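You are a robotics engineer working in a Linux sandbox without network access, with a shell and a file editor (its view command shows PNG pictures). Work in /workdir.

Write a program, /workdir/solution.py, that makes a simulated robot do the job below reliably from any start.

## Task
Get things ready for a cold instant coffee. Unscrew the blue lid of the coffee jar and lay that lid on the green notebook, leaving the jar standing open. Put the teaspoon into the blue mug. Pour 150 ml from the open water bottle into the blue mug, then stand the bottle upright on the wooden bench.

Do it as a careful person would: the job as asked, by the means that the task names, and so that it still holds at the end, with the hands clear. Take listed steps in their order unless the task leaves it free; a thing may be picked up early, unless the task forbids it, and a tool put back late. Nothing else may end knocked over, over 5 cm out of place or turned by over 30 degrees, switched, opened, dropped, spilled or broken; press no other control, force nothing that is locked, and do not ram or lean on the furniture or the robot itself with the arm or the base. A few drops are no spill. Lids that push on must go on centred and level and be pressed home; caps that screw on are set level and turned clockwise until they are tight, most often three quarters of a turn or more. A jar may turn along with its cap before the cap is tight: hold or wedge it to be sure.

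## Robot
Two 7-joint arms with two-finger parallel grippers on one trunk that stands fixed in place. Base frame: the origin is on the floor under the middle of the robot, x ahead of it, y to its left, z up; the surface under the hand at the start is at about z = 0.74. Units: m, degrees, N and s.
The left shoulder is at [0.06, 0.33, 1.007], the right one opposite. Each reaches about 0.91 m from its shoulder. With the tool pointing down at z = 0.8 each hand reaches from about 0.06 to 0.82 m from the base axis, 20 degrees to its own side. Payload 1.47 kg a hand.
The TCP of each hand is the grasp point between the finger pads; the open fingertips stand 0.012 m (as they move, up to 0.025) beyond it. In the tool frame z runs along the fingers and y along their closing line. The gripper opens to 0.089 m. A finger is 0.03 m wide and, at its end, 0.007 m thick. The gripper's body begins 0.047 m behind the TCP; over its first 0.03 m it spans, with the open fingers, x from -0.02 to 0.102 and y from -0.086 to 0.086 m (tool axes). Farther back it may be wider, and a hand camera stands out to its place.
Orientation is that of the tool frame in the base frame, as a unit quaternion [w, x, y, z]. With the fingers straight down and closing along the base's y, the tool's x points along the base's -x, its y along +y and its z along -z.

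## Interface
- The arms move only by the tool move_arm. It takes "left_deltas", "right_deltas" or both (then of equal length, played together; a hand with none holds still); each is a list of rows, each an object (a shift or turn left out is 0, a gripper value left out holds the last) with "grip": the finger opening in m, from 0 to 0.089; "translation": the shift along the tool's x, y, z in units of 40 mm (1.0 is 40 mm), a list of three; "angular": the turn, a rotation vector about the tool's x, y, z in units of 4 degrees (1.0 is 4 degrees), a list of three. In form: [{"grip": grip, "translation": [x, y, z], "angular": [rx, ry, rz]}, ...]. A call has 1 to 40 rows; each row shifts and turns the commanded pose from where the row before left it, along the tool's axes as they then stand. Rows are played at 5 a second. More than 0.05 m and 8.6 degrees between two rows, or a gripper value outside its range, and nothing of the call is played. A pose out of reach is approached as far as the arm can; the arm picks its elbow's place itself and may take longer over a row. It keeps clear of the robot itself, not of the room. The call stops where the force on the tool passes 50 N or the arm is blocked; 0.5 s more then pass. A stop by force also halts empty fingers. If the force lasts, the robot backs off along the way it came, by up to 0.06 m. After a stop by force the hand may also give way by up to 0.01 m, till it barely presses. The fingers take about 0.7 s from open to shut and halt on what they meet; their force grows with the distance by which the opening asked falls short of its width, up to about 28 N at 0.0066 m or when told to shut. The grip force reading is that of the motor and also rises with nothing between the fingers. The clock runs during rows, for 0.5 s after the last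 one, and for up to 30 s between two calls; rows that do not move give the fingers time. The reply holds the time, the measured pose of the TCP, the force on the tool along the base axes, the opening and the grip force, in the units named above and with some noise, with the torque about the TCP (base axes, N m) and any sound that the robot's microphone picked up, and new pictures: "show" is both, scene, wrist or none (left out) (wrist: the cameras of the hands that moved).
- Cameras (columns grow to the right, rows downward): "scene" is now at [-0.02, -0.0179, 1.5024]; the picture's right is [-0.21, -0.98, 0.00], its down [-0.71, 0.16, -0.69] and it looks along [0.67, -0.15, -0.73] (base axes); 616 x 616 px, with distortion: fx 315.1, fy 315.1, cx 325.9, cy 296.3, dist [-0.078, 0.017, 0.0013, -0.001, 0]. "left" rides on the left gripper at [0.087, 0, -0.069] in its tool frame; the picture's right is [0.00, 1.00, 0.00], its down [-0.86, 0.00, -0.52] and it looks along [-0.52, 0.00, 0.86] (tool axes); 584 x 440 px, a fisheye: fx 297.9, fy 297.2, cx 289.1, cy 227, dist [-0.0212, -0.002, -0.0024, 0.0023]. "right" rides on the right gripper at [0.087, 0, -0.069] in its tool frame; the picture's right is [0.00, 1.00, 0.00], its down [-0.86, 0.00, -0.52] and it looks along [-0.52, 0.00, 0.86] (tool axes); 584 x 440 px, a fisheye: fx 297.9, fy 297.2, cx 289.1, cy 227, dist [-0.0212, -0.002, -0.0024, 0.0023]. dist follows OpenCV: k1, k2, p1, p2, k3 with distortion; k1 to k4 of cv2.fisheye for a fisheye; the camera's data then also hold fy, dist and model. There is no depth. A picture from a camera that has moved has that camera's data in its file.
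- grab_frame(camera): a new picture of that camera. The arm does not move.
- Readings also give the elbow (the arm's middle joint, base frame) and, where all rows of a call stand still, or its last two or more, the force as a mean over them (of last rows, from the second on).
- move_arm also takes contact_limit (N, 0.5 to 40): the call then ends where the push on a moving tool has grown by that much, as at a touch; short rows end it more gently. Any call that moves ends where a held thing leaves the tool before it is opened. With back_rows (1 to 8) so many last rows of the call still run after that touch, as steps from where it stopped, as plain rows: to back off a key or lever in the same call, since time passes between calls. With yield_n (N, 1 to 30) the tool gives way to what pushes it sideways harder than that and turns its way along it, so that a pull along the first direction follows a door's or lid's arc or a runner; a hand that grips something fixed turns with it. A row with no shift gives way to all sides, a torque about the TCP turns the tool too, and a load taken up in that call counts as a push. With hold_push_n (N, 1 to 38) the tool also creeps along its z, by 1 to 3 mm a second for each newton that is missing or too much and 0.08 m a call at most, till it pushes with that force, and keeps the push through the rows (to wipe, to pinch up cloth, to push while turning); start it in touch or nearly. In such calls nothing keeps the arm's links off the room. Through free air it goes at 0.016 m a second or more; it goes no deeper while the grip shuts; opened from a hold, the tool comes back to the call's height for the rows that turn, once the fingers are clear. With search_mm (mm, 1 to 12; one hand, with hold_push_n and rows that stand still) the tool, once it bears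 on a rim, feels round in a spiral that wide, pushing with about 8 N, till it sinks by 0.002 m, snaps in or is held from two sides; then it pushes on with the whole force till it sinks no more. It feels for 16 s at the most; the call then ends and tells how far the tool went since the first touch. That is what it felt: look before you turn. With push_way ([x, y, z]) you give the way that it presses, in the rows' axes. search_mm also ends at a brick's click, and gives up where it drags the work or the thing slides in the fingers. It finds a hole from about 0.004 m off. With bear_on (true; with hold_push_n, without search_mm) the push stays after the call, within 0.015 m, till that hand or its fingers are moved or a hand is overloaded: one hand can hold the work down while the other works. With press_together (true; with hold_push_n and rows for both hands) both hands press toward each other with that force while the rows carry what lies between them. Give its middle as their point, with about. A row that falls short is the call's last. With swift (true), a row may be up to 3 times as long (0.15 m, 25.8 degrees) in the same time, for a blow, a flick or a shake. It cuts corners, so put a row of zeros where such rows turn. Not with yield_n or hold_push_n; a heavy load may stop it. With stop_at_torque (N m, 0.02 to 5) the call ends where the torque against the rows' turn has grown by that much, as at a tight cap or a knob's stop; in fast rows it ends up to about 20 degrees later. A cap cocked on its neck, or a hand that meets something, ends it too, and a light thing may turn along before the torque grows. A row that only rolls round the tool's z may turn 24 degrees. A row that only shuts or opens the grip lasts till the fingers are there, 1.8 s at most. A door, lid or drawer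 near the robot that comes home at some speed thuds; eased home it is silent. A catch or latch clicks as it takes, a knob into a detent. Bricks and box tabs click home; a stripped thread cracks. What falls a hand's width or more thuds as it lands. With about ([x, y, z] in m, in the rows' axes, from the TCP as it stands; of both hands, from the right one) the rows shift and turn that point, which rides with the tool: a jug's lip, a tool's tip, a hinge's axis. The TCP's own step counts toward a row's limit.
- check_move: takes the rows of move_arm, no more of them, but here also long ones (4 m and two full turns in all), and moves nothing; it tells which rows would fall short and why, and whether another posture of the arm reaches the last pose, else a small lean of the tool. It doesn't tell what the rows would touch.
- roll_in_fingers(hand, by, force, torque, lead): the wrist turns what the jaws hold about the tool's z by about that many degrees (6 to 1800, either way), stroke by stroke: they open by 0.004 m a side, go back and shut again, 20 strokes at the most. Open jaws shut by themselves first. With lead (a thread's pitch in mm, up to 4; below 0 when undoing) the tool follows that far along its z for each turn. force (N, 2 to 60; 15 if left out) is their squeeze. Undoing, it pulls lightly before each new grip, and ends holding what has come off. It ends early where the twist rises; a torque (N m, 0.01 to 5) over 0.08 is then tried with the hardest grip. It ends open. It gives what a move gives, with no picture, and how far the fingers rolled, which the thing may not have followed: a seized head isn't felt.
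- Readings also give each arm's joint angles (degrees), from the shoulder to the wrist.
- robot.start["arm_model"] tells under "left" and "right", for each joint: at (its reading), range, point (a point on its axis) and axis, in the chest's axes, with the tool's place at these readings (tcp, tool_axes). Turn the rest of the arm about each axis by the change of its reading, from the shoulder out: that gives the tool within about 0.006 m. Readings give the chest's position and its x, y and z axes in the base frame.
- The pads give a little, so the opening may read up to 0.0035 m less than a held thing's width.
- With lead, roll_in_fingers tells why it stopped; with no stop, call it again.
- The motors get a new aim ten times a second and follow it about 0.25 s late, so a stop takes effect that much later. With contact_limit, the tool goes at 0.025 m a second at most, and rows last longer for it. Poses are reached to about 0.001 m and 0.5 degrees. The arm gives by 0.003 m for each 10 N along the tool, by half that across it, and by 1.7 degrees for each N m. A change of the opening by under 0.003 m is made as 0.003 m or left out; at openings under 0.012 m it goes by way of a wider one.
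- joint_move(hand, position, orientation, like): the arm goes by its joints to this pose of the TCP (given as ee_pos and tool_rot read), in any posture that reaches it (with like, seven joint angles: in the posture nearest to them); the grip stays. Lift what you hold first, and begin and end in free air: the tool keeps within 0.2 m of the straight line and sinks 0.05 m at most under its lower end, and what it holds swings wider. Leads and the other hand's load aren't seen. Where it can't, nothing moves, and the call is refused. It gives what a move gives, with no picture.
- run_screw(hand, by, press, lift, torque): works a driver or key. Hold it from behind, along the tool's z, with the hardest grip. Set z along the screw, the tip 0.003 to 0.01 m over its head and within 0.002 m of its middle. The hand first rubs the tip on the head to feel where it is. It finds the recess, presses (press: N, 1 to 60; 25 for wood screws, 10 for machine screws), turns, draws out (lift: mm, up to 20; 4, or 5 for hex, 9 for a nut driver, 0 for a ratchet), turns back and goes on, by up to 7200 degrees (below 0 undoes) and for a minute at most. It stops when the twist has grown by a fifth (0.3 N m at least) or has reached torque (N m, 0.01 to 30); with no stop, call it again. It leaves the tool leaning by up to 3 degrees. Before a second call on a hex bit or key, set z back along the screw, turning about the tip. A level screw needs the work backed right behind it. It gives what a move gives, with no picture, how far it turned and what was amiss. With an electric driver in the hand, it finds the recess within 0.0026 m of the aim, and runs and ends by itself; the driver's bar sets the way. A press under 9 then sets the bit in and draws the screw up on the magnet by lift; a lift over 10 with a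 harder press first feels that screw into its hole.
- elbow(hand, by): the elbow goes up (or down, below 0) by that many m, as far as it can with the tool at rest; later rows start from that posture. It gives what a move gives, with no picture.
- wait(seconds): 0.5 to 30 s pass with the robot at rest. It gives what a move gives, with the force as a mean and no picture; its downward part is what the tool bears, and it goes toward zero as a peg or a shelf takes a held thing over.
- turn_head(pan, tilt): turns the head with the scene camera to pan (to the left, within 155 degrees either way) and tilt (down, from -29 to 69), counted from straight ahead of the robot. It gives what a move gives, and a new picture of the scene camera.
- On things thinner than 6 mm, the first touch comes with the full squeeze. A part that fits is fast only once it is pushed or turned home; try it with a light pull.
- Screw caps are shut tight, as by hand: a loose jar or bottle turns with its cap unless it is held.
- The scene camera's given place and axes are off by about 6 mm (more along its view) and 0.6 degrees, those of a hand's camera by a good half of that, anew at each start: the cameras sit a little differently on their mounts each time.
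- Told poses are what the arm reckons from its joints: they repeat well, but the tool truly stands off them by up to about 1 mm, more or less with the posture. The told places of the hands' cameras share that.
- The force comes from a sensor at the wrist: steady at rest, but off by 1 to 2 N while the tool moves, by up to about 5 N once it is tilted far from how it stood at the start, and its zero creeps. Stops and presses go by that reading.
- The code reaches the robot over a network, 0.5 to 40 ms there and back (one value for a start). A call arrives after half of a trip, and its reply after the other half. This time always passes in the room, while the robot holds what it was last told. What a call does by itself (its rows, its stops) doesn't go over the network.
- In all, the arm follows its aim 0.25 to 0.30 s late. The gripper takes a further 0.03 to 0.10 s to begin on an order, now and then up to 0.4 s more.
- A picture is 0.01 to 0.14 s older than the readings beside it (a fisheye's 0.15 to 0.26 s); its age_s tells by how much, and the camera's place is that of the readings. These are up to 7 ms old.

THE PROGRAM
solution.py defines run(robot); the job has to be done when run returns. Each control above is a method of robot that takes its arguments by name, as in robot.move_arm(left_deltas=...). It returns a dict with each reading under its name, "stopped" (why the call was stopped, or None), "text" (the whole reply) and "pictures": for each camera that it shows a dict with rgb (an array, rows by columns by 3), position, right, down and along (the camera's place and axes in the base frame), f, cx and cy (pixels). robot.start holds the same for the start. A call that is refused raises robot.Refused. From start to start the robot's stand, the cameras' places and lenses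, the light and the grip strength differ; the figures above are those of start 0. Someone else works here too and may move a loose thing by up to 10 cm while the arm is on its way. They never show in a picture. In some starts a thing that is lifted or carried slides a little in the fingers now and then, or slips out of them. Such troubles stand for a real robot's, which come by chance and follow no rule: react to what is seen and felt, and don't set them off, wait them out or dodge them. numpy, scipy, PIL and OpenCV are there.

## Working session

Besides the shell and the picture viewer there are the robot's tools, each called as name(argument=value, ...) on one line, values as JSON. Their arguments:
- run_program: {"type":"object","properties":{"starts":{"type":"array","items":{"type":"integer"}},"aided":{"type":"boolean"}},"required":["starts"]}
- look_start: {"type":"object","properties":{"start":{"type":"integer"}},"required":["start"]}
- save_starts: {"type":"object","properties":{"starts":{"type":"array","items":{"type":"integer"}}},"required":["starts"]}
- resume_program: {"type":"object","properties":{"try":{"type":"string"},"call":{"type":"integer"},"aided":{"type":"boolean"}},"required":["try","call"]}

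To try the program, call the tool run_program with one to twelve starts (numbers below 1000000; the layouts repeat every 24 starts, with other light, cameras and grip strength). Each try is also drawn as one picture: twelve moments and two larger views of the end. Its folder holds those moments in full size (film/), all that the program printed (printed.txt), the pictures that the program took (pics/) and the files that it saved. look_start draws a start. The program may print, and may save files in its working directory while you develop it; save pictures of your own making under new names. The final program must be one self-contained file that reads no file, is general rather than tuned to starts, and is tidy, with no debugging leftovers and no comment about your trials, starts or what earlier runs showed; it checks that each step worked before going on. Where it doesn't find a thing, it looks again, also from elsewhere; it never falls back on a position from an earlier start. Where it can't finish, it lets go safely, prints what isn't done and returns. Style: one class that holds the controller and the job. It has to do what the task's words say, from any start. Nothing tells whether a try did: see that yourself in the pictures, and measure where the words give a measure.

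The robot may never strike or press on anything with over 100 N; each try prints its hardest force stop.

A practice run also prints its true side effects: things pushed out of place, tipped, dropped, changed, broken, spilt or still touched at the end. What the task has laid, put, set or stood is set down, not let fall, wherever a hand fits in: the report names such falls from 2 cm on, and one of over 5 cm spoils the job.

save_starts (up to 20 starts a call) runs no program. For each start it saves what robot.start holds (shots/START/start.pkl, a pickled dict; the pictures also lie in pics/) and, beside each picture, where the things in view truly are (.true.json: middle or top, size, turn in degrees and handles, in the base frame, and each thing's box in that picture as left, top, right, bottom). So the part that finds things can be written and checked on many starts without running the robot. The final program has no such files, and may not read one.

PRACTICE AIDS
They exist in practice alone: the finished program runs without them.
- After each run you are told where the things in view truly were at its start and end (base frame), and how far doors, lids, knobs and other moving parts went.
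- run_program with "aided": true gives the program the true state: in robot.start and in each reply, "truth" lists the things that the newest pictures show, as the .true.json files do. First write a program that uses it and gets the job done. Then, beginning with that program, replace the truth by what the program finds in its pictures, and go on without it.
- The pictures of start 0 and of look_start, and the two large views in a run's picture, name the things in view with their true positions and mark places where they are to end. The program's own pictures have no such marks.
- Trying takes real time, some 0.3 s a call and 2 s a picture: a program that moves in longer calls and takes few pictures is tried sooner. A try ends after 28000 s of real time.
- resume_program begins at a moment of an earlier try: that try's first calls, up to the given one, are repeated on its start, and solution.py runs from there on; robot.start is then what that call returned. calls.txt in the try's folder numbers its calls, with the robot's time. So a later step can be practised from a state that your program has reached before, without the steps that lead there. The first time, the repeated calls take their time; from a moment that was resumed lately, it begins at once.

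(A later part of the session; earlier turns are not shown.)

run_program(starts=[81000,81001,81002,81003,81004,81005,81006,81007,81008,81009,81010,81011])

```text
start 81000: the program ran to its end; ended at 532 s after 213 calls; force stops 0; side effects: none; picture: runs/052_start81000/film.png
truly, at the start (base frame, m): coffee jar middle [0.34, -0.03, 0.821], turned -90.0 degrees; teaspoon middle [0.33, 0.15, 0.747], turned -90.0 degrees; mug middle [0.35, -0.218, 0.787], turned -90.0 degrees; water bottle middle [0.54, -0.05, 0.846], turned -90.0 degrees; work bench top [0.735, 0.17, 0.74], turned -90.0 degrees; lid middle [0.34, -0.03, 0.893], turned -90.0 degrees; letter keycap middle [0.521, 0.311, 0.768], turned -90.0 degrees; half-built keyboard middle [0.525, 0.24, 0.75], turned -87.0 degrees; letter keycap middle [0.52, 0.33, 0.768], turned -90.0 degrees; letter keycap middle [0.54, 0.317, 0.768], turned -90.0 degrees; letter keycap middle [0.519, 0.349, 0.768], turned -90.0 degrees; letter keycap middle [0.539, 0.336, 0.768], turned -90.0 degrees; letter keycap middle [0.538, 0.355, 0.768], turned -90.0 degrees
truly, at the end (base frame, m): coffee jar middle [0.339, -0.03, 0.821], turned -86.0 degrees; teaspoon middle [0.366, -0.194, 0.808], turned -162.0 degrees; mug middle [0.35, -0.218, 0.787], turned -90.0 degrees; water bottle middle [0.54, -0.049, 0.846], turned -91.0 degrees; work bench top [0.735, 0.17, 0.74], turned -90.0 degrees; letter keycap middle [0.521, 0.311, 0.768], turned -90.0 degrees; letter keycap middle [0.52, 0.33, 0.768], turned -90.0 degrees; letter keycap middle [0.519, 0.349, 0.768], turned -90.0 degrees; letter keycap middle [0.54, 0.317, 0.768], turned -90.0 degrees; letter keycap middle [0.539, 0.336, 0.768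], turned -90.0 degrees; letter keycap middle [0.538, 0.355, 0.768], turned -90.0 degrees; half-built keyboard middle [0.525, 0.24, 0.75], turned -87.0 degrees; lid middle [0.579, -0.234, 0.767], turned -81.0 degrees; notebook middle [0.58, -0.23, 0.747], turned -90.0 degrees; stubby screwdriver middle [0.495, 0.46, 0.756], turned -55.0 degrees; letter keycap middle [0.634, 0.293, 0.749], turned -78.0 degrees
truly, parts that move: alt key socket slides from 0 (shut) to 0 (open) mm: -0 at the start, -0 to -0 on the way, -0 at the end; fn key socket slides from 0 (shut) to 0 (open) mm: -0 at the start, -0 to -0 on the way, -0 at the end; ctrl key socket slides from 0 (shut) to 0 (open) mm: -0 at the start, -0 to -0 on the way, -0 at the end; comma key socket slides from 0 (shut) to 0 (open) mm: -0 at the start, -0 to -0 on the way, -0 at the end; dot key socket slides from 0 (shut) to 0 (open) mm: -0 at the start, -0 to -0 on the way, -0 at the end; slash key socket slides from 0 (shut) to 0 (open) mm: -0 at the start, -0 to -0 on the way, -0 at the end; left key socket slides from 0 (shut) to 0 (open) mm: -0 at the start, -0 to -0 on the way, -0 at the end; shift key socket slides from 0 (shut) to 0 (open) mm: -0 at the start, -0 to -0 on the way, -0 at the end
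Done; the mug holds about 154 ml.

start 81001: the program ran to its end; ended at 996 s after 487 calls; force stops 0; side effects: none; picture: runs/052_start81001/film.png
truly, at the start (base frame, m): coffee jar middle [0.34, 0.07, 0.821], turned -90.0 degrees; teaspoon middle [0.33, 0.25, 0.747], turned -90.0 degrees; mug middle [0.35, -0.118, 0.787], turned -90.0 degrees; water bottle middle [0.54, 0.05, 0.846], turned -90.0 degrees; work bench top [0.735, 0.27, 0.74], turned -90.0 degrees; lid middle [0.34, 0.07, 0.893], turned -90.0 degrees; letter keycap middle [0.521, 0.411, 0.768], turned -90.0 degrees; half-built keyboard middle [0.525, 0.34, 0.75], turned -87.0 degrees; letter keycap middle [0.52, 0.43, 0.768], turned -90.0 degrees; letter keycap middle [0.54, 0.417, 0.768], turned -90.0 degrees; letter keycap middle [0.519, 0.449, 0.768], turned -90.0 degrees; letter keycap middle [0.539, 0.436, 0.768], turned -90.0 degrees; letter keycap middle [0.538, 0.455, 0.768], turned -90.0 degrees; notebook middle [0.58, -0.13, 0.747], turned -90.0 degrees; red key switch middle [0.638, 0.319, 0.749], turned -118.0 degrees; red key switch middle [0.642, 0.285, 0.749], turned -96.0 degrees
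truly, at the end (base frame, m): coffee jar middle [0.341, 0.07, 0.821], turned -86.0 degrees; teaspoon middle [0.375, -0.094, 0.812], turned -161.0 degrees; mug middle [0.35, -0.118, 0.787], turned -90.0 degrees; water bottle middle [0.54, 0.05, 0.846], turned -84.0 degrees; work bench top [0.735, 0.27, 0.74], turned -90.0 degrees; half-built keyboard middle [0.525, 0.34, 0.75], turned -87.0 degrees; letter keycap middle [0.521, 0.411, 0.768], turned -90.0 degrees; letter keycap middle [0.52, 0.43, 0.768], turned -90.0 degrees; letter keycap middle [0.54, 0.417, 0.768], turned -90.0 degrees; lid middle [0.579, -0.132, 0.767], turned -79.0 degrees; letter keycap middle [0.519, 0.449, 0.768], turned -90.0 degrees; letter keycap middle [0.539, 0.436, 0.768], turned -90.0 degrees; letter keycap middle [0.538, 0.455, 0.768], turned -90.0 degrees; notebook middle [0.58, -0.13, 0.747], turned -90.0 degrees; red key switch middle [0.642, 0.285, 0.749], turned -96.0 degrees; red key switch middle [0.638, 0.319, 0.749], turned -118.0 degrees
truly, parts that move: right key socket slides from 0 (shut) to 0 (open) mm: -0 at the start, -0 to -0 on the way, -0 at the end; down key socket slides from 0 (shut) to 0 (open) mm: -0 at the start, -0 to -0 on the way, -0 at the end; left key socket slides from 0 (shut) to 0 (open) mm: -0 at the start, -0 to -0 on the way, -0 at the end; ctrl key socket slides from 0 (shut) to 0 (open) mm: -0 at the start, -0 to -0 on the way, -0 at the end; end key socket slides from 0 (shut) to 0 (open) mm: -0 at the start, -0 to -0 on the way, -0 at the end; fn key socket slides from 0 (shut) to 0 (open) mm: -0 at the start, -0 to -0 on the way, -0 at the end; enter key socket slides from 0 (shut) to 0 (open) mm: -0 at the start, -0 to -0 on the way,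 -0 at the end; up key socket slides from 0 (shut) to 0 (open) mm: -0 at the start, -0 to -0 on the way, -0 at the end
Trying again: the spoon has slipped out of the fingers.
Trying again: the spoon is not where it was.
Trying again: the spoon has slipped out of the fingers.
Trying again: the spoon has slipped out of the fingers.
Done; the mug holds about 149 ml.

start 81002: the program ran to its end; ended at 539 s after 216 calls; force stops 0; side effects: none; picture: runs/052_start81002/film.png
truly, at the start (base frame, m): coffee jar middle [0.34, 0.02, 0.821], turned -90.0 degrees; teaspoon middle [0.33, 0.2, 0.747], turned -90.0 degrees; mug middle [0.35, -0.168, 0.787], turned -90.0 degrees; water bottle middle [0.54, 0.0, 0.846], turned -90.0 degrees; work bench top [0.735, 0.22, 0.74], turned -90.0 degrees; lid middle [0.34, 0.02, 0.893], turned -90.0 degrees; half-built keyboard middle [0.525, 0.29, 0.75], turned -87.0 degrees; letter keycap middle [0.521, 0.361, 0.768], turned -90.0 degrees; letter keycap middle [0.52, 0.38, 0.768], turned -90.0 degrees; letter keycap middle [0.54, 0.367, 0.768], turned -90.0 degrees; notebook middle [0.58, -0.18, 0.747], turned -90.0 degrees; letter keycap middle [0.519, 0.399, 0.768], turned -90.0 degrees; letter keycap middle [0.539, 0.386, 0.768], turned -90.0 degrees
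truly, at the end (base frame, m): coffee jar middle [0.34, 0.021, 0.821], turned -86.0 degrees; teaspoon middle [0.366, -0.144, 0.808], turned -162.0 degrees; mug middle [0.35, -0.168, 0.787], turned -90.0 degrees; water bottle middle [0.539, 0.0, 0.846], turned -90.0 degrees; work bench top [0.735, 0.22, 0.74], turned -90.0 degrees; letter keycap middle [0.521, 0.361, 0.768], turned -90.0 degrees; letter keycap middle [0.52, 0.38, 0.768], turned -90.0 degrees; half-built keyboard middle [0.525, 0.29, 0.75], turned -87.0 degrees; letter keycap middle [0.54, 0.367, 0.768], turned -90.0 degrees; letter keycap middle [0.519, 0.399, 0.768], turned -90.0 degrees; letter keycap middle [0.539, 0.386, 0.768], turned -90.0 degrees; lid middle [0.579, -0.183, 0.767], turned -79.0 degrees; letter keycap middle [0.538, 0.405, 0.768], turned -90.0 degrees; notebook middle [0.58, -0.18, 0.747], turned -90.0 degrees; red key switch middle [0.638, 0.269, 0.749], turned -118.0 degrees; red key switch middle [0.642, 0.235, 0.749], turned -96.0 degrees
truly, parts that move: ctrl key socket slides from 0 (shut) to 0 (open) mm: -0 at the start, -0 to -0 on the way, -0 at the end; fn key socket slides from 0 (shut) to 0 (open) mm: -0 at the start, -0 to -0 on the way, -0 at the end; left key socket slides from 0 (shut) to 0 (open) mm: -0 at the start, -0 to -0 on the way, -0 at the end; alt key socket slides from 0 (shut) to 0 (open) mm: -0 at the start, -0 to -0 on the way, -0 at the end; down key socket slides from 0 (shut) to 0 (open) mm: -0 at the start, -0 to -0 on the way, -0 at the end; shift key socket slides from 0 (shut) to 0 (open) mm: -0 at the start, -0 to -0 on the way, -0 at the end; slash key socket slides from 0 (shut) to 0 (open) mm: -0 at the start, -0 to -0 on the way,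 -0 at the end; right key socket slides from 0 (shut) to 0 (open) mm: -0 at the start, -0 to -0 on the way, -0 at the end
Done; the mug holds about 150 ml.

start 81003: the program ran to its end; ended at 519 s after 209 calls; force stops 0; side effects: none; picture: runs/052_start81003/film.png
truly, at the start (base frame, m): coffee jar middle [0.34, -0.03, 0.821], turned -90.0 degrees; teaspoon middle [0.33, 0.15, 0.747], turned -90.0 degrees; mug middle [0.35, -0.218, 0.787], turned -90.0 degrees; water bottle middle [0.54, -0.05, 0.846], turned -90.0 degrees; work bench top [0.735, 0.17, 0.74], turned -90.0 degrees; lid middle [0.34, -0.03, 0.893], turned -90.0 degrees; notebook middle [0.58, -0.23, 0.747], turned -90.0 degrees
truly, at the end (base frame, m): coffee jar middle [0.337, -0.031, 0.821], turned -91.0 degrees; teaspoon middle [0.365, -0.194, 0.808], turned -163.0 degrees; mug middle [0.35, -0.218, 0.787], turned -90.0 degrees; water bottle middle [0.541, -0.05, 0.846], turned -90.0 degrees; work bench top [0.735, 0.17, 0.74], turned -90.0 degrees; letter keycap middle [0.521, 0.311, 0.768], turned -90.0 degrees; letter keycap middle [0.52, 0.33, 0.768], turned -90.0 degrees; letter keycap middle [0.519, 0.349, 0.768], turned -90.0 degrees; letter keycap middle [0.54, 0.317, 0.768], turned -90.0 degrees; letter keycap middle [0.539, 0.336, 0.768], turned -90.0 degrees; letter keycap middle [0.538, 0.355, 0.768], turned -90.0 degrees; half-built keyboard middle [0.525, 0.24, 0.75], turned -87.0 degrees; lid middle [0.577, -0.233, 0.767], turned -81.0 degrees; notebook middle [0.58, -0.23, 0.747], turned -90.0 degrees; stubby screwdriver middle [0.495, 0.46, 0.756], turned -55.0 degrees; letter keycap middle [0.634, 0.293, 0.749], turned -78.0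 degrees
truly, parts that move: alt key socket slides from 0 (shut) to 0 (open) mm: -0 at the start, -0 to -0 on the way, -0 at the end; fn key socket slides from 0 (shut) to 0 (open) mm: -0 at the start, -0 to -0 on the way, -0 at the end; ctrl key socket slides from 0 (shut) to 0 (open) mm: -0 at the start, -0 to -0 on the way, -0 at the end; comma key socket slides from 0 (shut) to 0 (open) mm: -0 at the start, -0 to -0 on the way, -0 at the end; dot key socket slides from 0 (shut) to 0 (open) mm: -0 at the start, -0 to -0 on the way, -0 at the end; slash key socket slides from 0 (shut) to 0 (open) mm: -0 at the start, -0 to -0 on the way, -0 at the end; left key socket slides from 0 (shut) to 0 (open) mm: -0 at the start, -0 to -0 on the way, -0 at the end; letter l key socket slides from 0 (shut) to 0 (open) mm: -0 at the start, -0 to -0 on the way, -0 at the end
Done; the mug holds about 147 ml.

start 81004: the program ran to its end; ended at 512 s after 211 calls; force stops 0; side effects: none; picture: runs/052_start81004/film.png
truly, at the start (base frame, m): coffee jar middle [0.34, 0.07, 0.821], turned -90.0 degrees; teaspoon middle [0.33, 0.25, 0.747], turned -90.0 degrees; mug middle [0.35, -0.118, 0.787], turned -90.0 degrees; water bottle middle [0.54, 0.05, 0.846], turned -90.0 degrees; work bench top [0.735, 0.27, 0.74], turned -90.0 degrees; lid middle [0.34, 0.07, 0.893], turned -90.0 degrees
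truly, at the end (base frame, m): coffee jar middle [0.34, 0.071, 0.821], turned -88.0 degrees; teaspoon middle [0.365, -0.092, 0.809], turned -165.0 degrees; mug middle [0.35, -0.118, 0.787], turned -90.0 degrees; water bottle middle [0.539, 0.048, 0.846], turned -102.0 degrees; work bench top [0.735, 0.27, 0.74], turned -90.0 degrees; half-built keyboard middle [0.525, 0.34, 0.75], turned -87.0 degrees; letter keycap middle [0.521, 0.411, 0.768], turned -90.0 degrees; letter keycap middle [0.52, 0.43, 0.768], turned -90.0 degrees; letter keycap middle [0.54, 0.417, 0.768], turned -90.0 degrees; lid middle [0.577, -0.132, 0.767], turned -78.0 degrees; letter keycap middle [0.519, 0.449, 0.768], turned -90.0 degrees; letter keycap middle [0.539, 0.436, 0.768], turned -90.0 degrees; letter keycap middle [0.538, 0.455, 0.768], turned -90.0 degrees; notebook middle [0.58, -0.13, 0.747], turned -90.0 degrees; red key switch middle [0.642, 0.285, 0.749], turned -96.0 degrees; red key switch middle [0.638, 0.319, 0.749], turned -118.0 degrees
truly, parts that move: right key socket slides from 0 (shut) to 0 (open) mm: -0 at the start, -0 to -0 on the way, -0 at the end; down key socket slides from 0 (shut) to 0 (open) mm: -0 at the start, -0 to -0 on the way, -0 at the end; left key socket slides from 0 (shut) to 0 (open) mm: -0 at the start, -0 to -0 on the way, -0 at the end; ctrl key socket slides from 0 (shut) to 0 (open) mm: -0 at the start, -0 to -0 on the way, -0 at the end; end key socket slides from 0 (shut) to 0 (open) mm: -0 at the start, -0 to -0 on the way, -0 at the end; up key socket slides from 0 (shut) to 0 (open) mm: -0 at the start, -0 to -0 on the way, -0 at the end; fn key socket slides from 0 (shut) to 0 (open) mm: -0 at the start, -0 to -0 on the way,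 -0 at the end; slash key socket slides from 0 (shut) to 0 (open) mm: -0 at the start, -0 to -0 on the way, -0 at the end
Done; the mug holds about 153 ml.

start 81005: the program ran to its end; ended at 537 s after 213 calls; force stops 0; side effects: none; picture: runs/052_start81005/film.png
truly, at the start (base frame, m): coffee jar middle [0.34, 0.02, 0.821], turned -90.0 degrees; teaspoon middle [0.33, 0.2, 0.747], turned -90.0 degrees; mug middle [0.35, -0.168, 0.787], turned -90.0 degrees; water bottle middle [0.54, 0.0, 0.846], turned -90.0 degrees; work bench top [0.735, 0.22, 0.74], turned -90.0 degrees; lid middle [0.34, 0.02, 0.893], turned -90.0 degrees; letter keycap middle [0.521, 0.361, 0.768], turned -90.0 degrees; half-built keyboard middle [0.525, 0.29, 0.75], turned -87.0 degrees
truly, at the end (base frame, m): coffee jar middle [0.34, 0.021, 0.821], turned -86.0 degrees; teaspoon middle [0.367, -0.145, 0.809], turned -161.0 degrees; mug middle [0.35, -0.168, 0.787], turned -90.0 degrees; water bottle middle [0.542, 0.001, 0.846], turned -93.0 degrees; work bench top [0.735, 0.22, 0.74], turned -90.0 degrees; letter keycap middle [0.521, 0.361, 0.768], turned -90.0 degrees; letter keycap middle [0.52, 0.38, 0.768], turned -90.0 degrees; half-built keyboard middle [0.525, 0.29, 0.75], turned -87.0 degrees; letter keycap middle [0.54, 0.367, 0.768], turned -90.0 degrees; letter keycap middle [0.519, 0.399, 0.768], turned -90.0 degrees; letter keycap middle [0.539, 0.386, 0.768], turned -90.0 degrees; lid middle [0.578, -0.184, 0.767], turned -78.0 degrees; letter keycap middle [0.538, 0.405, 0.768], turned -90.0 degrees; notebook middle [0.58, -0.18, 0.747], turned -90.0 degrees; red key switch middle [0.638, 0.269, 0.749], turned -118.0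 degrees; red key switch middle [0.642, 0.235, 0.749], turned -96.0 degrees
truly, parts that move: ctrl key socket slides from 0 (shut) to 0 (open) mm: -0 at the start, -0 to -0 on the way, -0 at the end; left key socket slides from 0 (shut) to 0 (open) mm: -0 at the start, -0 to -0 on the way, -0 at the end; fn key socket slides from 0 (shut) to 0 (open) mm: -0 at the start, -0 to -0 on the way, -0 at the end; down key socket slides from 0 (shut) to 0 (open) mm: -0 at the start, -0 to -0 on the way, -0 at the end; alt key socket slides from 0 (shut) to 0 (open) mm: -0 at the start, -0 to -0 on the way, -0 at the end; right key socket slides from 0 (shut) to 0 (open) mm: -0 at the start, -0 to -0 on the way, -0 at the end; dot key socket slides from 0 (shut) to 0 (open) mm: -0 at the start, -0 to -0 on the way, -0 at the end; up key socket slides from 0 (shut) to 0 (open) mm: -0 at the start, -0 to -0 on the way, -0 at the end
Done; the mug holds about 155 ml.

start 81006: the program ran to its end; ended at 513 s after 210 calls; force stops 0; side effects: none; picture: runs/052_start81006/film.png
truly, at the start (base frame, m): coffee jar middle [0.34, -0.03, 0.821], turned -90.0 degrees; teaspoon middle [0.33, 0.15, 0.747], turned -90.0 degrees; mug middle [0.35, -0.218, 0.787], turned -90.0 degrees; water bottle middle [0.54, -0.05, 0.846], turned -90.0 degrees; work bench top [0.735, 0.17, 0.74], turned -90.0 degrees; lid middle [0.34, -0.03, 0.893], turned -90.0 degrees; half-built keyboard middle [0.525, 0.24, 0.75], turned -87.0 degrees; letter keycap middle [0.521, 0.311, 0.768], turned -90.0 degrees; letter keycap middle [0.52, 0.33, 0.768], turned -90.0 degrees; letter keycap middle [0.54, 0.317, 0.768], turned -90.0 degrees; notebook middle [0.58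, -0.23, 0.747], turned -90.0 degrees
truly, at the end (base frame, m): coffee jar middle [0.341, -0.03, 0.821], turned -85.0 degrees; teaspoon middle [0.366, -0.194, 0.809], turned -164.0 degrees; mug middle [0.35, -0.218, 0.787], turned -90.0 degrees; water bottle middle [0.541, -0.049, 0.846], turned -91.0 degrees; work bench top [0.735, 0.17, 0.74], turned -90.0 degrees; letter keycap middle [0.521, 0.311, 0.768], turned -90.0 degrees; letter keycap middle [0.52, 0.33, 0.768], turned -90.0 degrees; letter keycap middle [0.519, 0.349, 0.768], turned -90.0 degrees; letter keycap middle [0.54, 0.317, 0.768], turned -90.0 degrees; letter keycap middle [0.539, 0.336, 0.768], turned -90.0 degrees; letter keycap middle [0.538, 0.355, 0.768], turned -90.0 degrees; half-built keyboard middle [0.525, 0.24, 0.75], turned -87.0 degrees; lid middle [0.579, -0.231, 0.766], turned -79.0 degrees; notebook middle [0.58, -0.23, 0.747], turned -90.0 degrees; stubby screwdriver middle [0.495, 0.46, 0.756], turned -55.0 degrees; letter keycap middle [0.634, 0.293, 0.749], turned -78.0 degrees
truly, parts that move: alt key socket slides from 0 (shut) to 0 (open) mm: -0 at the start, -0 to -0 on the way, -0 at the end; fn key socket slides from 0 (shut) to 0 (open) mm: -0 at the start, -0 to -0 on the way, -0 at the end; ctrl key socket slides from 0 (shut) to 0 (open) mm: -0 at the start, -0 to -0 on the way, -0 at the end; comma key socket slides from 0 (shut) to 0 (open) mm: -0 at the start, -0 to -0 on the way, -0 at the end; dot key socket slides from 0 (shut) to 0 (open) mm: -0 at the start, -0 to -0 on the way, -0 at the end; slash key socket slides from 0 (shut) to 0 (open) mm: -0 at the start, -0 to -0 on the way, -0 at the end; left key socket slides from 0 (shut) to 0 (open)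 mm: -0 at the start, -0 to -0 on the way, -0 at the end; shift key socket slides from 0 (shut) to 0 (open) mm: -0 at the start, -0 to -0 on the way, -0 at the end
Done; the mug holds about 150 ml.

start 81007: the program ran to its end; ended at 524 s after 209 calls; force stops 0; side effects: none; picture: runs/052_start81007/film.png
truly, at the start (base frame, m): coffee jar middle [0.34, 0.07, 0.821], turned -90.0 degrees; teaspoon middle [0.33, 0.25, 0.747], turned -90.0 degrees; mug middle [0.35, -0.118, 0.787], turned -90.0 degrees; water bottle middle [0.54, 0.05, 0.846], turned -90.0 degrees; work bench top [0.735, 0.27, 0.74], turned -90.0 degrees; lid middle [0.34, 0.07, 0.893], turned -90.0 degrees; notebook middle [0.58, -0.13, 0.747], turned -90.0 degrees
truly, at the end (base frame, m): coffee jar middle [0.339, 0.069, 0.821], turned -89.0 degrees; teaspoon middle [0.366, -0.095, 0.808], turned -161.0 degrees; mug middle [0.35, -0.118, 0.787], turned -90.0 degrees; water bottle middle [0.54, 0.052, 0.846], turned -89.0 degrees; work bench top [0.735, 0.27, 0.74], turned -90.0 degrees; half-built keyboard middle [0.525, 0.34, 0.75], turned -87.0 degrees; letter keycap middle [0.521, 0.411, 0.768], turned -90.0 degrees; letter keycap middle [0.52, 0.43, 0.768], turned -90.0 degrees; letter keycap middle [0.54, 0.417, 0.768], turned -90.0 degrees; lid middle [0.579, -0.132, 0.767], turned -80.0 degrees; letter keycap middle [0.519, 0.449, 0.768], turned -90.0 degrees; letter keycap middle [0.539, 0.436, 0.768], turned -90.0 degrees; letter keycap middle [0.538, 0.455, 0.768], turned -90.0 degrees; notebook middle [0.58, -0.13, 0.747], turned -90.0 degrees; red key switch middle [0.642, 0.285, 0.749], turned -96.0 degrees; red key switch middle [0.638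, 0.319, 0.749], turned -118.0 degrees
truly, parts that move: right key socket slides from 0 (shut) to 0 (open) mm: -0 at the start, -0 to -0 on the way, -0 at the end; down key socket slides from 0 (shut) to 0 (open) mm: -0 at the start, -0 to -0 on the way, -0 at the end; left key socket slides from 0 (shut) to 0 (open) mm: -0 at the start, -0 to -0 on the way, -0 at the end; ctrl key socket slides from 0 (shut) to 0 (open) mm: -0 at the start, -0 to -0 on the way, -0 at the end; end key socket slides from 0 (shut) to 0 (open) mm: -0 at the start, -0 to -0 on the way, -0 at the end; up key socket slides from 0 (shut) to 0 (open) mm: -0 at the start, -0 to -0 on the way, -0 at the end; shift key socket slides from 0 (shut) to 0 (open) mm: -0 at the start, -0 to -0 on the way, -0 at the end; fn key socket slides from 0 (shut) to 0 (open) mm: -0 at the start, -0 to -0 on the way, -0 at the end
Done; the mug holds about 148 ml.

start 81008: the program ran to its end; ended at 556 s after 236 calls; force stops 0; side effects: none; picture: runs/052_start81008/film.png
truly, at the start (base frame, m): coffee jar middle [0.34, 0.02, 0.821], turned -90.0 degrees; teaspoon middle [0.33, 0.2, 0.747], turned -90.0 degrees; mug middle [0.35, -0.168, 0.787], turned -90.0 degrees; water bottle middle [0.54, 0.0, 0.846], turned -90.0 degrees; work bench top [0.735, 0.22, 0.74], turned -90.0 degrees; lid middle [0.34, 0.02, 0.893], turned -90.0 degrees; half-built keyboard middle [0.525, 0.29, 0.75], turned -87.0 degrees; letter keycap middle [0.521, 0.361, 0.768], turned -90.0 degrees
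truly, at the end (base frame, m): coffee jar middle [0.339, 0.02, 0.821], turned -89.0 degrees; teaspoon middle [0.365, -0.145, 0.808], turned -161.0 degrees; mug middle [0.35, -0.168, 0.787], turned -90.0 degrees; water bottle middle [0.54, -0.001, 0.846], turned -76.0 degrees; work bench top [0.735, 0.22, 0.74], turned -90.0 degrees; letter keycap middle [0.521, 0.361, 0.768], turned -90.0 degrees; letter keycap middle [0.52, 0.38, 0.768], turned -90.0 degrees; half-built keyboard middle [0.525, 0.29, 0.75], turned -87.0 degrees; letter keycap middle [0.54, 0.367, 0.768], turned -90.0 degrees; letter keycap middle [0.519, 0.399, 0.768], turned -90.0 degrees; letter keycap middle [0.539, 0.386, 0.768], turned -90.0 degrees; lid middle [0.578, -0.184, 0.767], turned -78.0 degrees; letter keycap middle [0.538, 0.405, 0.768], turned -90.0 degrees; notebook middle [0.58, -0.18, 0.747], turned -90.0 degrees; red key switch middle [0.638, 0.269, 0.749], turned -118.0 degrees; red key switch middle [0.642, 0.235, 0.749], turned -96.0 degrees
truly, parts that move: ctrl key socket slides from 0 (shut) to 0 (open) mm: -0 at the start, -0 to -0 on the way, -0 at the end; fn key socket slides from 0 (shut) to 0 (open) mm: -0 at the start, -0 to -0 on the way, -0 at the end; left key socket slides from 0 (shut) to 0 (open) mm: -0 at the start, -0 to -0 on the way, -0 at the end; alt key socket slides from 0 (shut) to 0 (open) mm: -0 at the start, -0 to -0 on the way, -0 at the end; down key socket slides from 0 (shut) to 0 (open) mm: -0 at the start, -0 to -0 on the way, -0 at the end; shift key socket slides from 0 (shut) to 0 (open) mm: -0 at the start, -0 to -0 on the way, -0 at the end; slash key socket slides from 0 (shut) to 0 (open) mm: -0 at the start, -0 to -0 on the way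, -0 at the end; right key socket slides from 0 (shut) to 0 (open) mm: -0 at the start, -0 to -0 on the way, -0 at the end
Trying again: the bottle does not sit well in the fingers.
Done; the mug holds about 158 ml.

start 81009: the program ran to its end; ended at 521 s after 211 calls; force stops 0; side effects: none; picture: runs/052_start81009/film.png
truly, at the start (base frame, m): coffee jar middle [0.34, -0.03, 0.821], turned -90.0 degrees; teaspoon middle [0.33, 0.15, 0.747], turned -90.0 degrees; mug middle [0.35, -0.218, 0.787], turned -90.0 degrees; water bottle middle [0.54, -0.05, 0.846], turned -90.0 degrees; work bench top [0.735, 0.17, 0.74], turned -90.0 degrees; lid middle [0.34, -0.03, 0.893], turned -90.0 degrees; half-built keyboard middle [0.525, 0.24, 0.75], turned -87.0 degrees; notebook middle [0.58, -0.23, 0.747], turned -90.0 degrees; letter keycap middle [0.521, 0.311, 0.768], turned -90.0 degrees
truly, at the end (base frame, m): coffee jar middle [0.338, -0.03, 0.821], turned -86.0 degrees; teaspoon middle [0.367, -0.196, 0.808], turned -161.0 degrees; mug middle [0.35, -0.218, 0.787], turned -90.0 degrees; water bottle middle [0.542, -0.049, 0.846], turned -100.0 degrees; work bench top [0.735, 0.17, 0.74], turned -90.0 degrees; letter keycap middle [0.521, 0.311, 0.768], turned -90.0 degrees; letter keycap middle [0.52, 0.33, 0.768], turned -90.0 degrees; letter keycap middle [0.519, 0.349, 0.768], turned -90.0 degrees; letter keycap middle [0.54, 0.317, 0.768], turned -90.0 degrees; letter keycap middle [0.539, 0.336, 0.768], turned -90.0 degrees; letter keycap middle [0.538, 0.355, 0.768], turned -90.0 degrees; half-built keyboard middle [0.525, 0.24, 0.75], turned -87.0 degrees; lid middle [0.58, -0.234, 0.767], turned -78.0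 degrees; notebook middle [0.58, -0.23, 0.747], turned -90.0 degrees; stubby screwdriver middle [0.495, 0.46, 0.756], turned -55.0 degrees; letter keycap middle [0.634, 0.293, 0.749], turned -78.0 degrees
truly, parts that move: alt key socket slides from 0 (shut) to 0 (open) mm: -0 at the start, -0 to -0 on the way, -0 at the end; fn key socket slides from 0 (shut) to 0 (open) mm: -0 at the start, -0 to -0 on the way, -0 at the end; ctrl key socket slides from 0 (shut) to 0 (open) mm: -0 at the start, -0 to -0 on the way, -0 at the end; comma key socket slides from 0 (shut) to 0 (open) mm: -0 at the start, -0 to -0 on the way, -0 at the end; dot key socket slides from 0 (shut) to 0 (open) mm: -0 at the start, -0 to -0 on the way, -0 at the end; slash key socket slides from 0 (shut) to 0 (open) mm: -0 at the start, -0 to -0 on the way, -0 at the end; left key socket slides from 0 (shut) to 0 (open) mm: -0 at the start, -0 to -0 on the way, -0 at the end; letter l key socket slides from 0 (shut) to 0 (open) mm: -0 at the start, -0 to -0 on the way, -0 at the end
Done; the mug holds about 146 ml.

start 81010: the program ran to its end; ended at 524 s after 210 calls; force stops 0; side effects: none; picture: runs/052_start81010/film.png
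truly, at the start (base frame, m): coffee jar middle [0.34, 0.07, 0.821], turned -90.0 degrees; teaspoon middle [0.33, 0.25, 0.747], turned -90.0 degrees; mug middle [0.35, -0.118, 0.787], turned -90.0 degrees; water bottle middle [0.54, 0.05, 0.846], turned -90.0 degrees; work bench top [0.735, 0.27, 0.74], turned -90.0 degrees; lid middle [0.34, 0.07, 0.893], turned -90.0 degrees; letter keycap middle [0.521, 0.411, 0.768], turned -90.0 degrees; half-built keyboard middle [0.525, 0.34, 0.75], turned -87.0 degrees; letter keycap middle [0.52, 0.43, 0.768], turned -90.0 degrees; letter keycap middle [0.54, 0.417, 0.768], turned -90.0 degrees; letter keycap middle [0.519, 0.449, 0.768], turned -90.0 degrees; letter keycap middle [0.539, 0.436, 0.768], turned -90.0 degrees; notebook middle [0.58, -0.13, 0.747], turned -90.0 degrees; letter keycap middle [0.538, 0.455, 0.768], turned -90.0 degrees
truly, at the end (base frame, m): coffee jar middle [0.339, 0.071, 0.821], turned -85.0 degrees; teaspoon middle [0.368, -0.096, 0.809], turned -160.0 degrees; mug middle [0.35, -0.118, 0.787], turned -90.0 degrees; water bottle middle [0.541, 0.048, 0.846], turned -94.0 degrees; work bench top [0.735, 0.27, 0.74], turned -90.0 degrees; half-built keyboard middle [0.525, 0.34, 0.75], turned -87.0 degrees; letter keycap middle [0.521, 0.411, 0.768], turned -90.0 degrees; letter keycap middle [0.52, 0.43, 0.768], turned -90.0 degrees; letter keycap middle [0.54, 0.417, 0.768], turned -90.0 degrees; lid middle [0.58, -0.133, 0.767], turned -79.0 degrees; letter keycap middle [0.519, 0.449, 0.768], turned -90.0 degrees; letter keycap middle [0.539, 0.436, 0.768], turned -90.0 degrees; letter keycap middle [0.538, 0.455, 0.768], turned -90.0 degrees; notebook middle [0.58, -0.13, 0.747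], turned -90.0 degrees; red key switch middle [0.642, 0.285, 0.749], turned -96.0 degrees; red key switch middle [0.638, 0.319, 0.749], turned -118.0 degrees
truly, parts that move: right key socket slides from 0 (shut) to 0 (open) mm: -0 at the start, -0 to -0 on the way, -0 at the end; down key socket slides from 0 (shut) to 0 (open) mm: -0 at the start, -0 to -0 on the way, -0 at the end; left key socket slides from 0 (shut) to 0 (open) mm: -0 at the start, -0 to -0 on the way, -0 at the end; ctrl key socket slides from 0 (shut) to 0 (open) mm: -0 at the start, -0 to -0 on the way, -0 at the end; end key socket slides from 0 (shut) to 0 (open) mm: -0 at the start, -0 to -0 on the way, -0 at the end; up key socket slides from 0 (shut) to 0 (open) mm: -0 at the start, -0 to -0 on the way, -0 at the end; shift key socket slides from 0 (shut) to 0 (open) mm: -0 at the start, -0 to -0 on the way, -0 at the end; fn key socket slides from 0 (shut) to 0 (open) mm: -0 at the start, -0 to -0 on the way, -0 at the end
Done; the mug holds about 146 ml.

start 81011: the program ran to its end; ended at 573 s after 243 calls; force stops 0; side effects: none; picture: runs/052_start81011/film.png
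truly, at the start (base frame, m): coffee jar middle [0.34, 0.02, 0.821], turned -90.0 degrees; teaspoon middle [0.33, 0.2, 0.747], turned -90.0 degrees; mug middle [0.35, -0.168, 0.787], turned -90.0 degrees; water bottle middle [0.54, 0.0, 0.846], turned -90.0 degrees; work bench top [0.735, 0.22, 0.74], turned -90.0 degrees; lid middle [0.34, 0.02, 0.893], turned -90.0 degrees; half-built keyboard middle [0.525, 0.29, 0.75], turned -87.0 degrees; letter keycap middle [0.521, 0.361, 0.768], turned -90.0 degrees; letter keycap middle [0.52, 0.38, 0.768], turned -90.0 degrees; letter keycap middle [0.54, 0.367, 0.768], turned -90.0 degrees; letter keycap middle [0.519, 0.399, 0.768], turned -90.0 degrees; letter keycap middle [0.539, 0.386, 0.768], turned -90.0 degrees; letter keycap middle [0.538, 0.405, 0.768], turned -90.0 degrees
truly, at the end (base frame, m): coffee jar middle [0.34, 0.02, 0.821], turned -85.0 degrees; teaspoon middle [0.368, -0.146, 0.809], turned -155.0 degrees; mug middle [0.35, -0.168, 0.787], turned -90.0 degrees; water bottle middle [0.54, -0.001, 0.846], turned -91.0 degrees; work bench top [0.735, 0.22, 0.74], turned -90.0 degrees; letter keycap middle [0.521, 0.361, 0.768], turned -90.0 degrees; letter keycap middle [0.52, 0.38, 0.768], turned -90.0 degrees; half-built keyboard middle [0.525, 0.29, 0.75], turned -87.0 degrees; letter keycap middle [0.54, 0.367, 0.768], turned -90.0 degrees; letter keycap middle [0.519, 0.399, 0.768], turned -90.0 degrees; letter keycap middle [0.539, 0.386, 0.768], turned -90.0 degrees; lid middle [0.579, -0.182, 0.767], turned -80.0 degrees; letter keycap middle [0.538, 0.405, 0.768], turned -90.0 degrees; notebook middle [0.58, -0.18, 0.747], turned -90.0 degrees; red key switch middle [0.638, 0.269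, 0.749], turned -118.0 degrees; red key switch middle [0.642, 0.235, 0.749], turned -96.0 degrees
truly, parts that move: ctrl key socket slides from 0 (shut) to 0 (open) mm: -0 at the start, -0 to -0 on the way, -0 at the end; fn key socket slides from 0 (shut) to 0 (open) mm: -0 at the start, -0 to -0 on the way, -0 at the end; left key socket slides from 0 (shut) to 0 (open) mm: -0 at the start, -0 to -0 on the way, -0 at the end; alt key socket slides from 0 (shut) to 0 (open) mm: -0 at the start, -0 to -0 on the way, -0 at the end; down key socket slides from 0 (shut) to 0 (open) mm: -0 at the start, -0 to -0 on the way, -0 at the end; shift key socket slides from 0 (shut) to 0 (open) mm: -0 at the start, -0 to -0 on the way, -0 at the end; slash key socket slides from 0 (shut) to 0 (open) mm: -0 at the start, -0 to -0 on the way, -0 at the end; right key socket slides from 0 (shut) to 0 (open) mm: -0 at the start, -0 to -0 on the way, -0 at the end
Trying again: the spoon is not where it was.
Done; the mug holds about 150 ml.
```

View /workdir/runs/052_start81001/film.png

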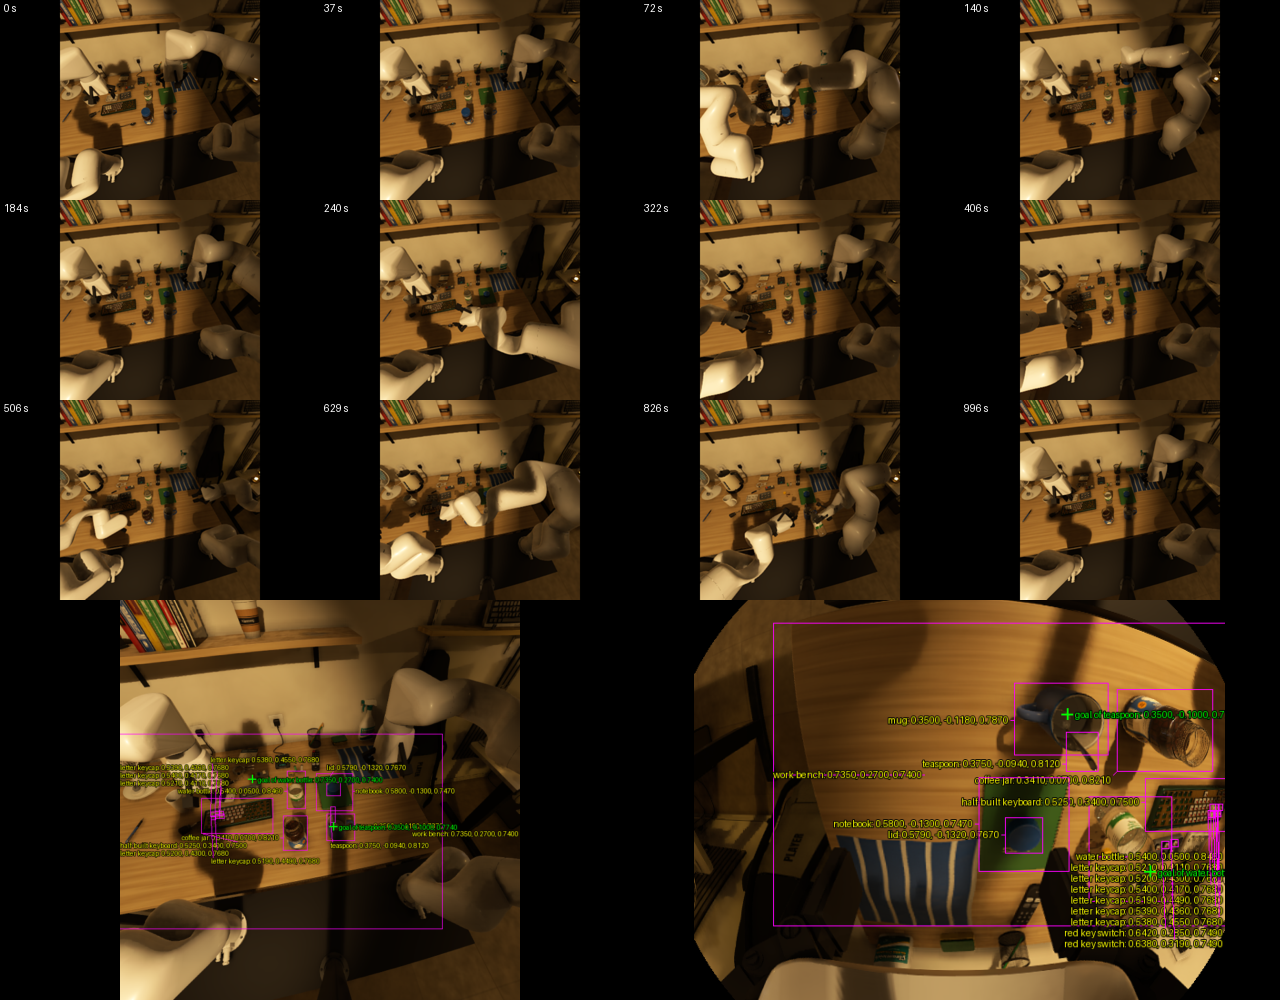

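```bash
cd /workdir && cat mugs.py | head -20; python3 mugs.py 052; ls -la v | tail -5; grep -n "stop\|left the tool" runs/052_start81001/calls.txt | cut -c1-170 | head -20
```

```text
import glob,json,cv2,numpy as np,os,sys
def meta(f): return json.load(open(f[:-4]+'.json'))
ims=[]
for d in sorted(glob.glob(f'runs/{sys.argv[1]}_*')):
    pick=[f for f in sorted(glob.glob(d+'/pics/*_left.png')) if abs(meta(f)['position'][2]-1.048)<0.004 and meta(f)['along'][0]>0.1][-1]
    im=(255*(cv2.imread(pick)/255.)**0.7).astype(np.uint8)[195-70:195+80,289-75:289+75]; im=cv2.resize(im,None,fx=2,fy=2,interpolation=cv2.INTER_CUBIC)
    cv2.putText(im,d.split('start')[1]+': '+open(d+'/printed.txt').read().split()[-2]+' ml',(4,16),0,0.55,(0,255,255),1);ims.append(im)
while len(ims)%4:ims.append(0*ims[0])
cv2.imwrite('v/mugs.png',np.vstack([np.hstack(ims[i:i+4]) for i in range(0,len(ims),4)]))
-rw-r--r--  1 agent agent  3974343 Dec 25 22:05 p_019_start1.pkl
-rw-r--r--  1 agent agent  3977528 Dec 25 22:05 p_019_start2.pkl
-rw-r--r--  1 agent agent  3981912 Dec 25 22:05 p_019_start3.pkl
-rw-r--r--  1 agent agent  3185292 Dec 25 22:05 p_019_start4.pkl
-rw-r--r--  1 agent agent  3978087 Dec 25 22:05 p_019_start7.pkl
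```

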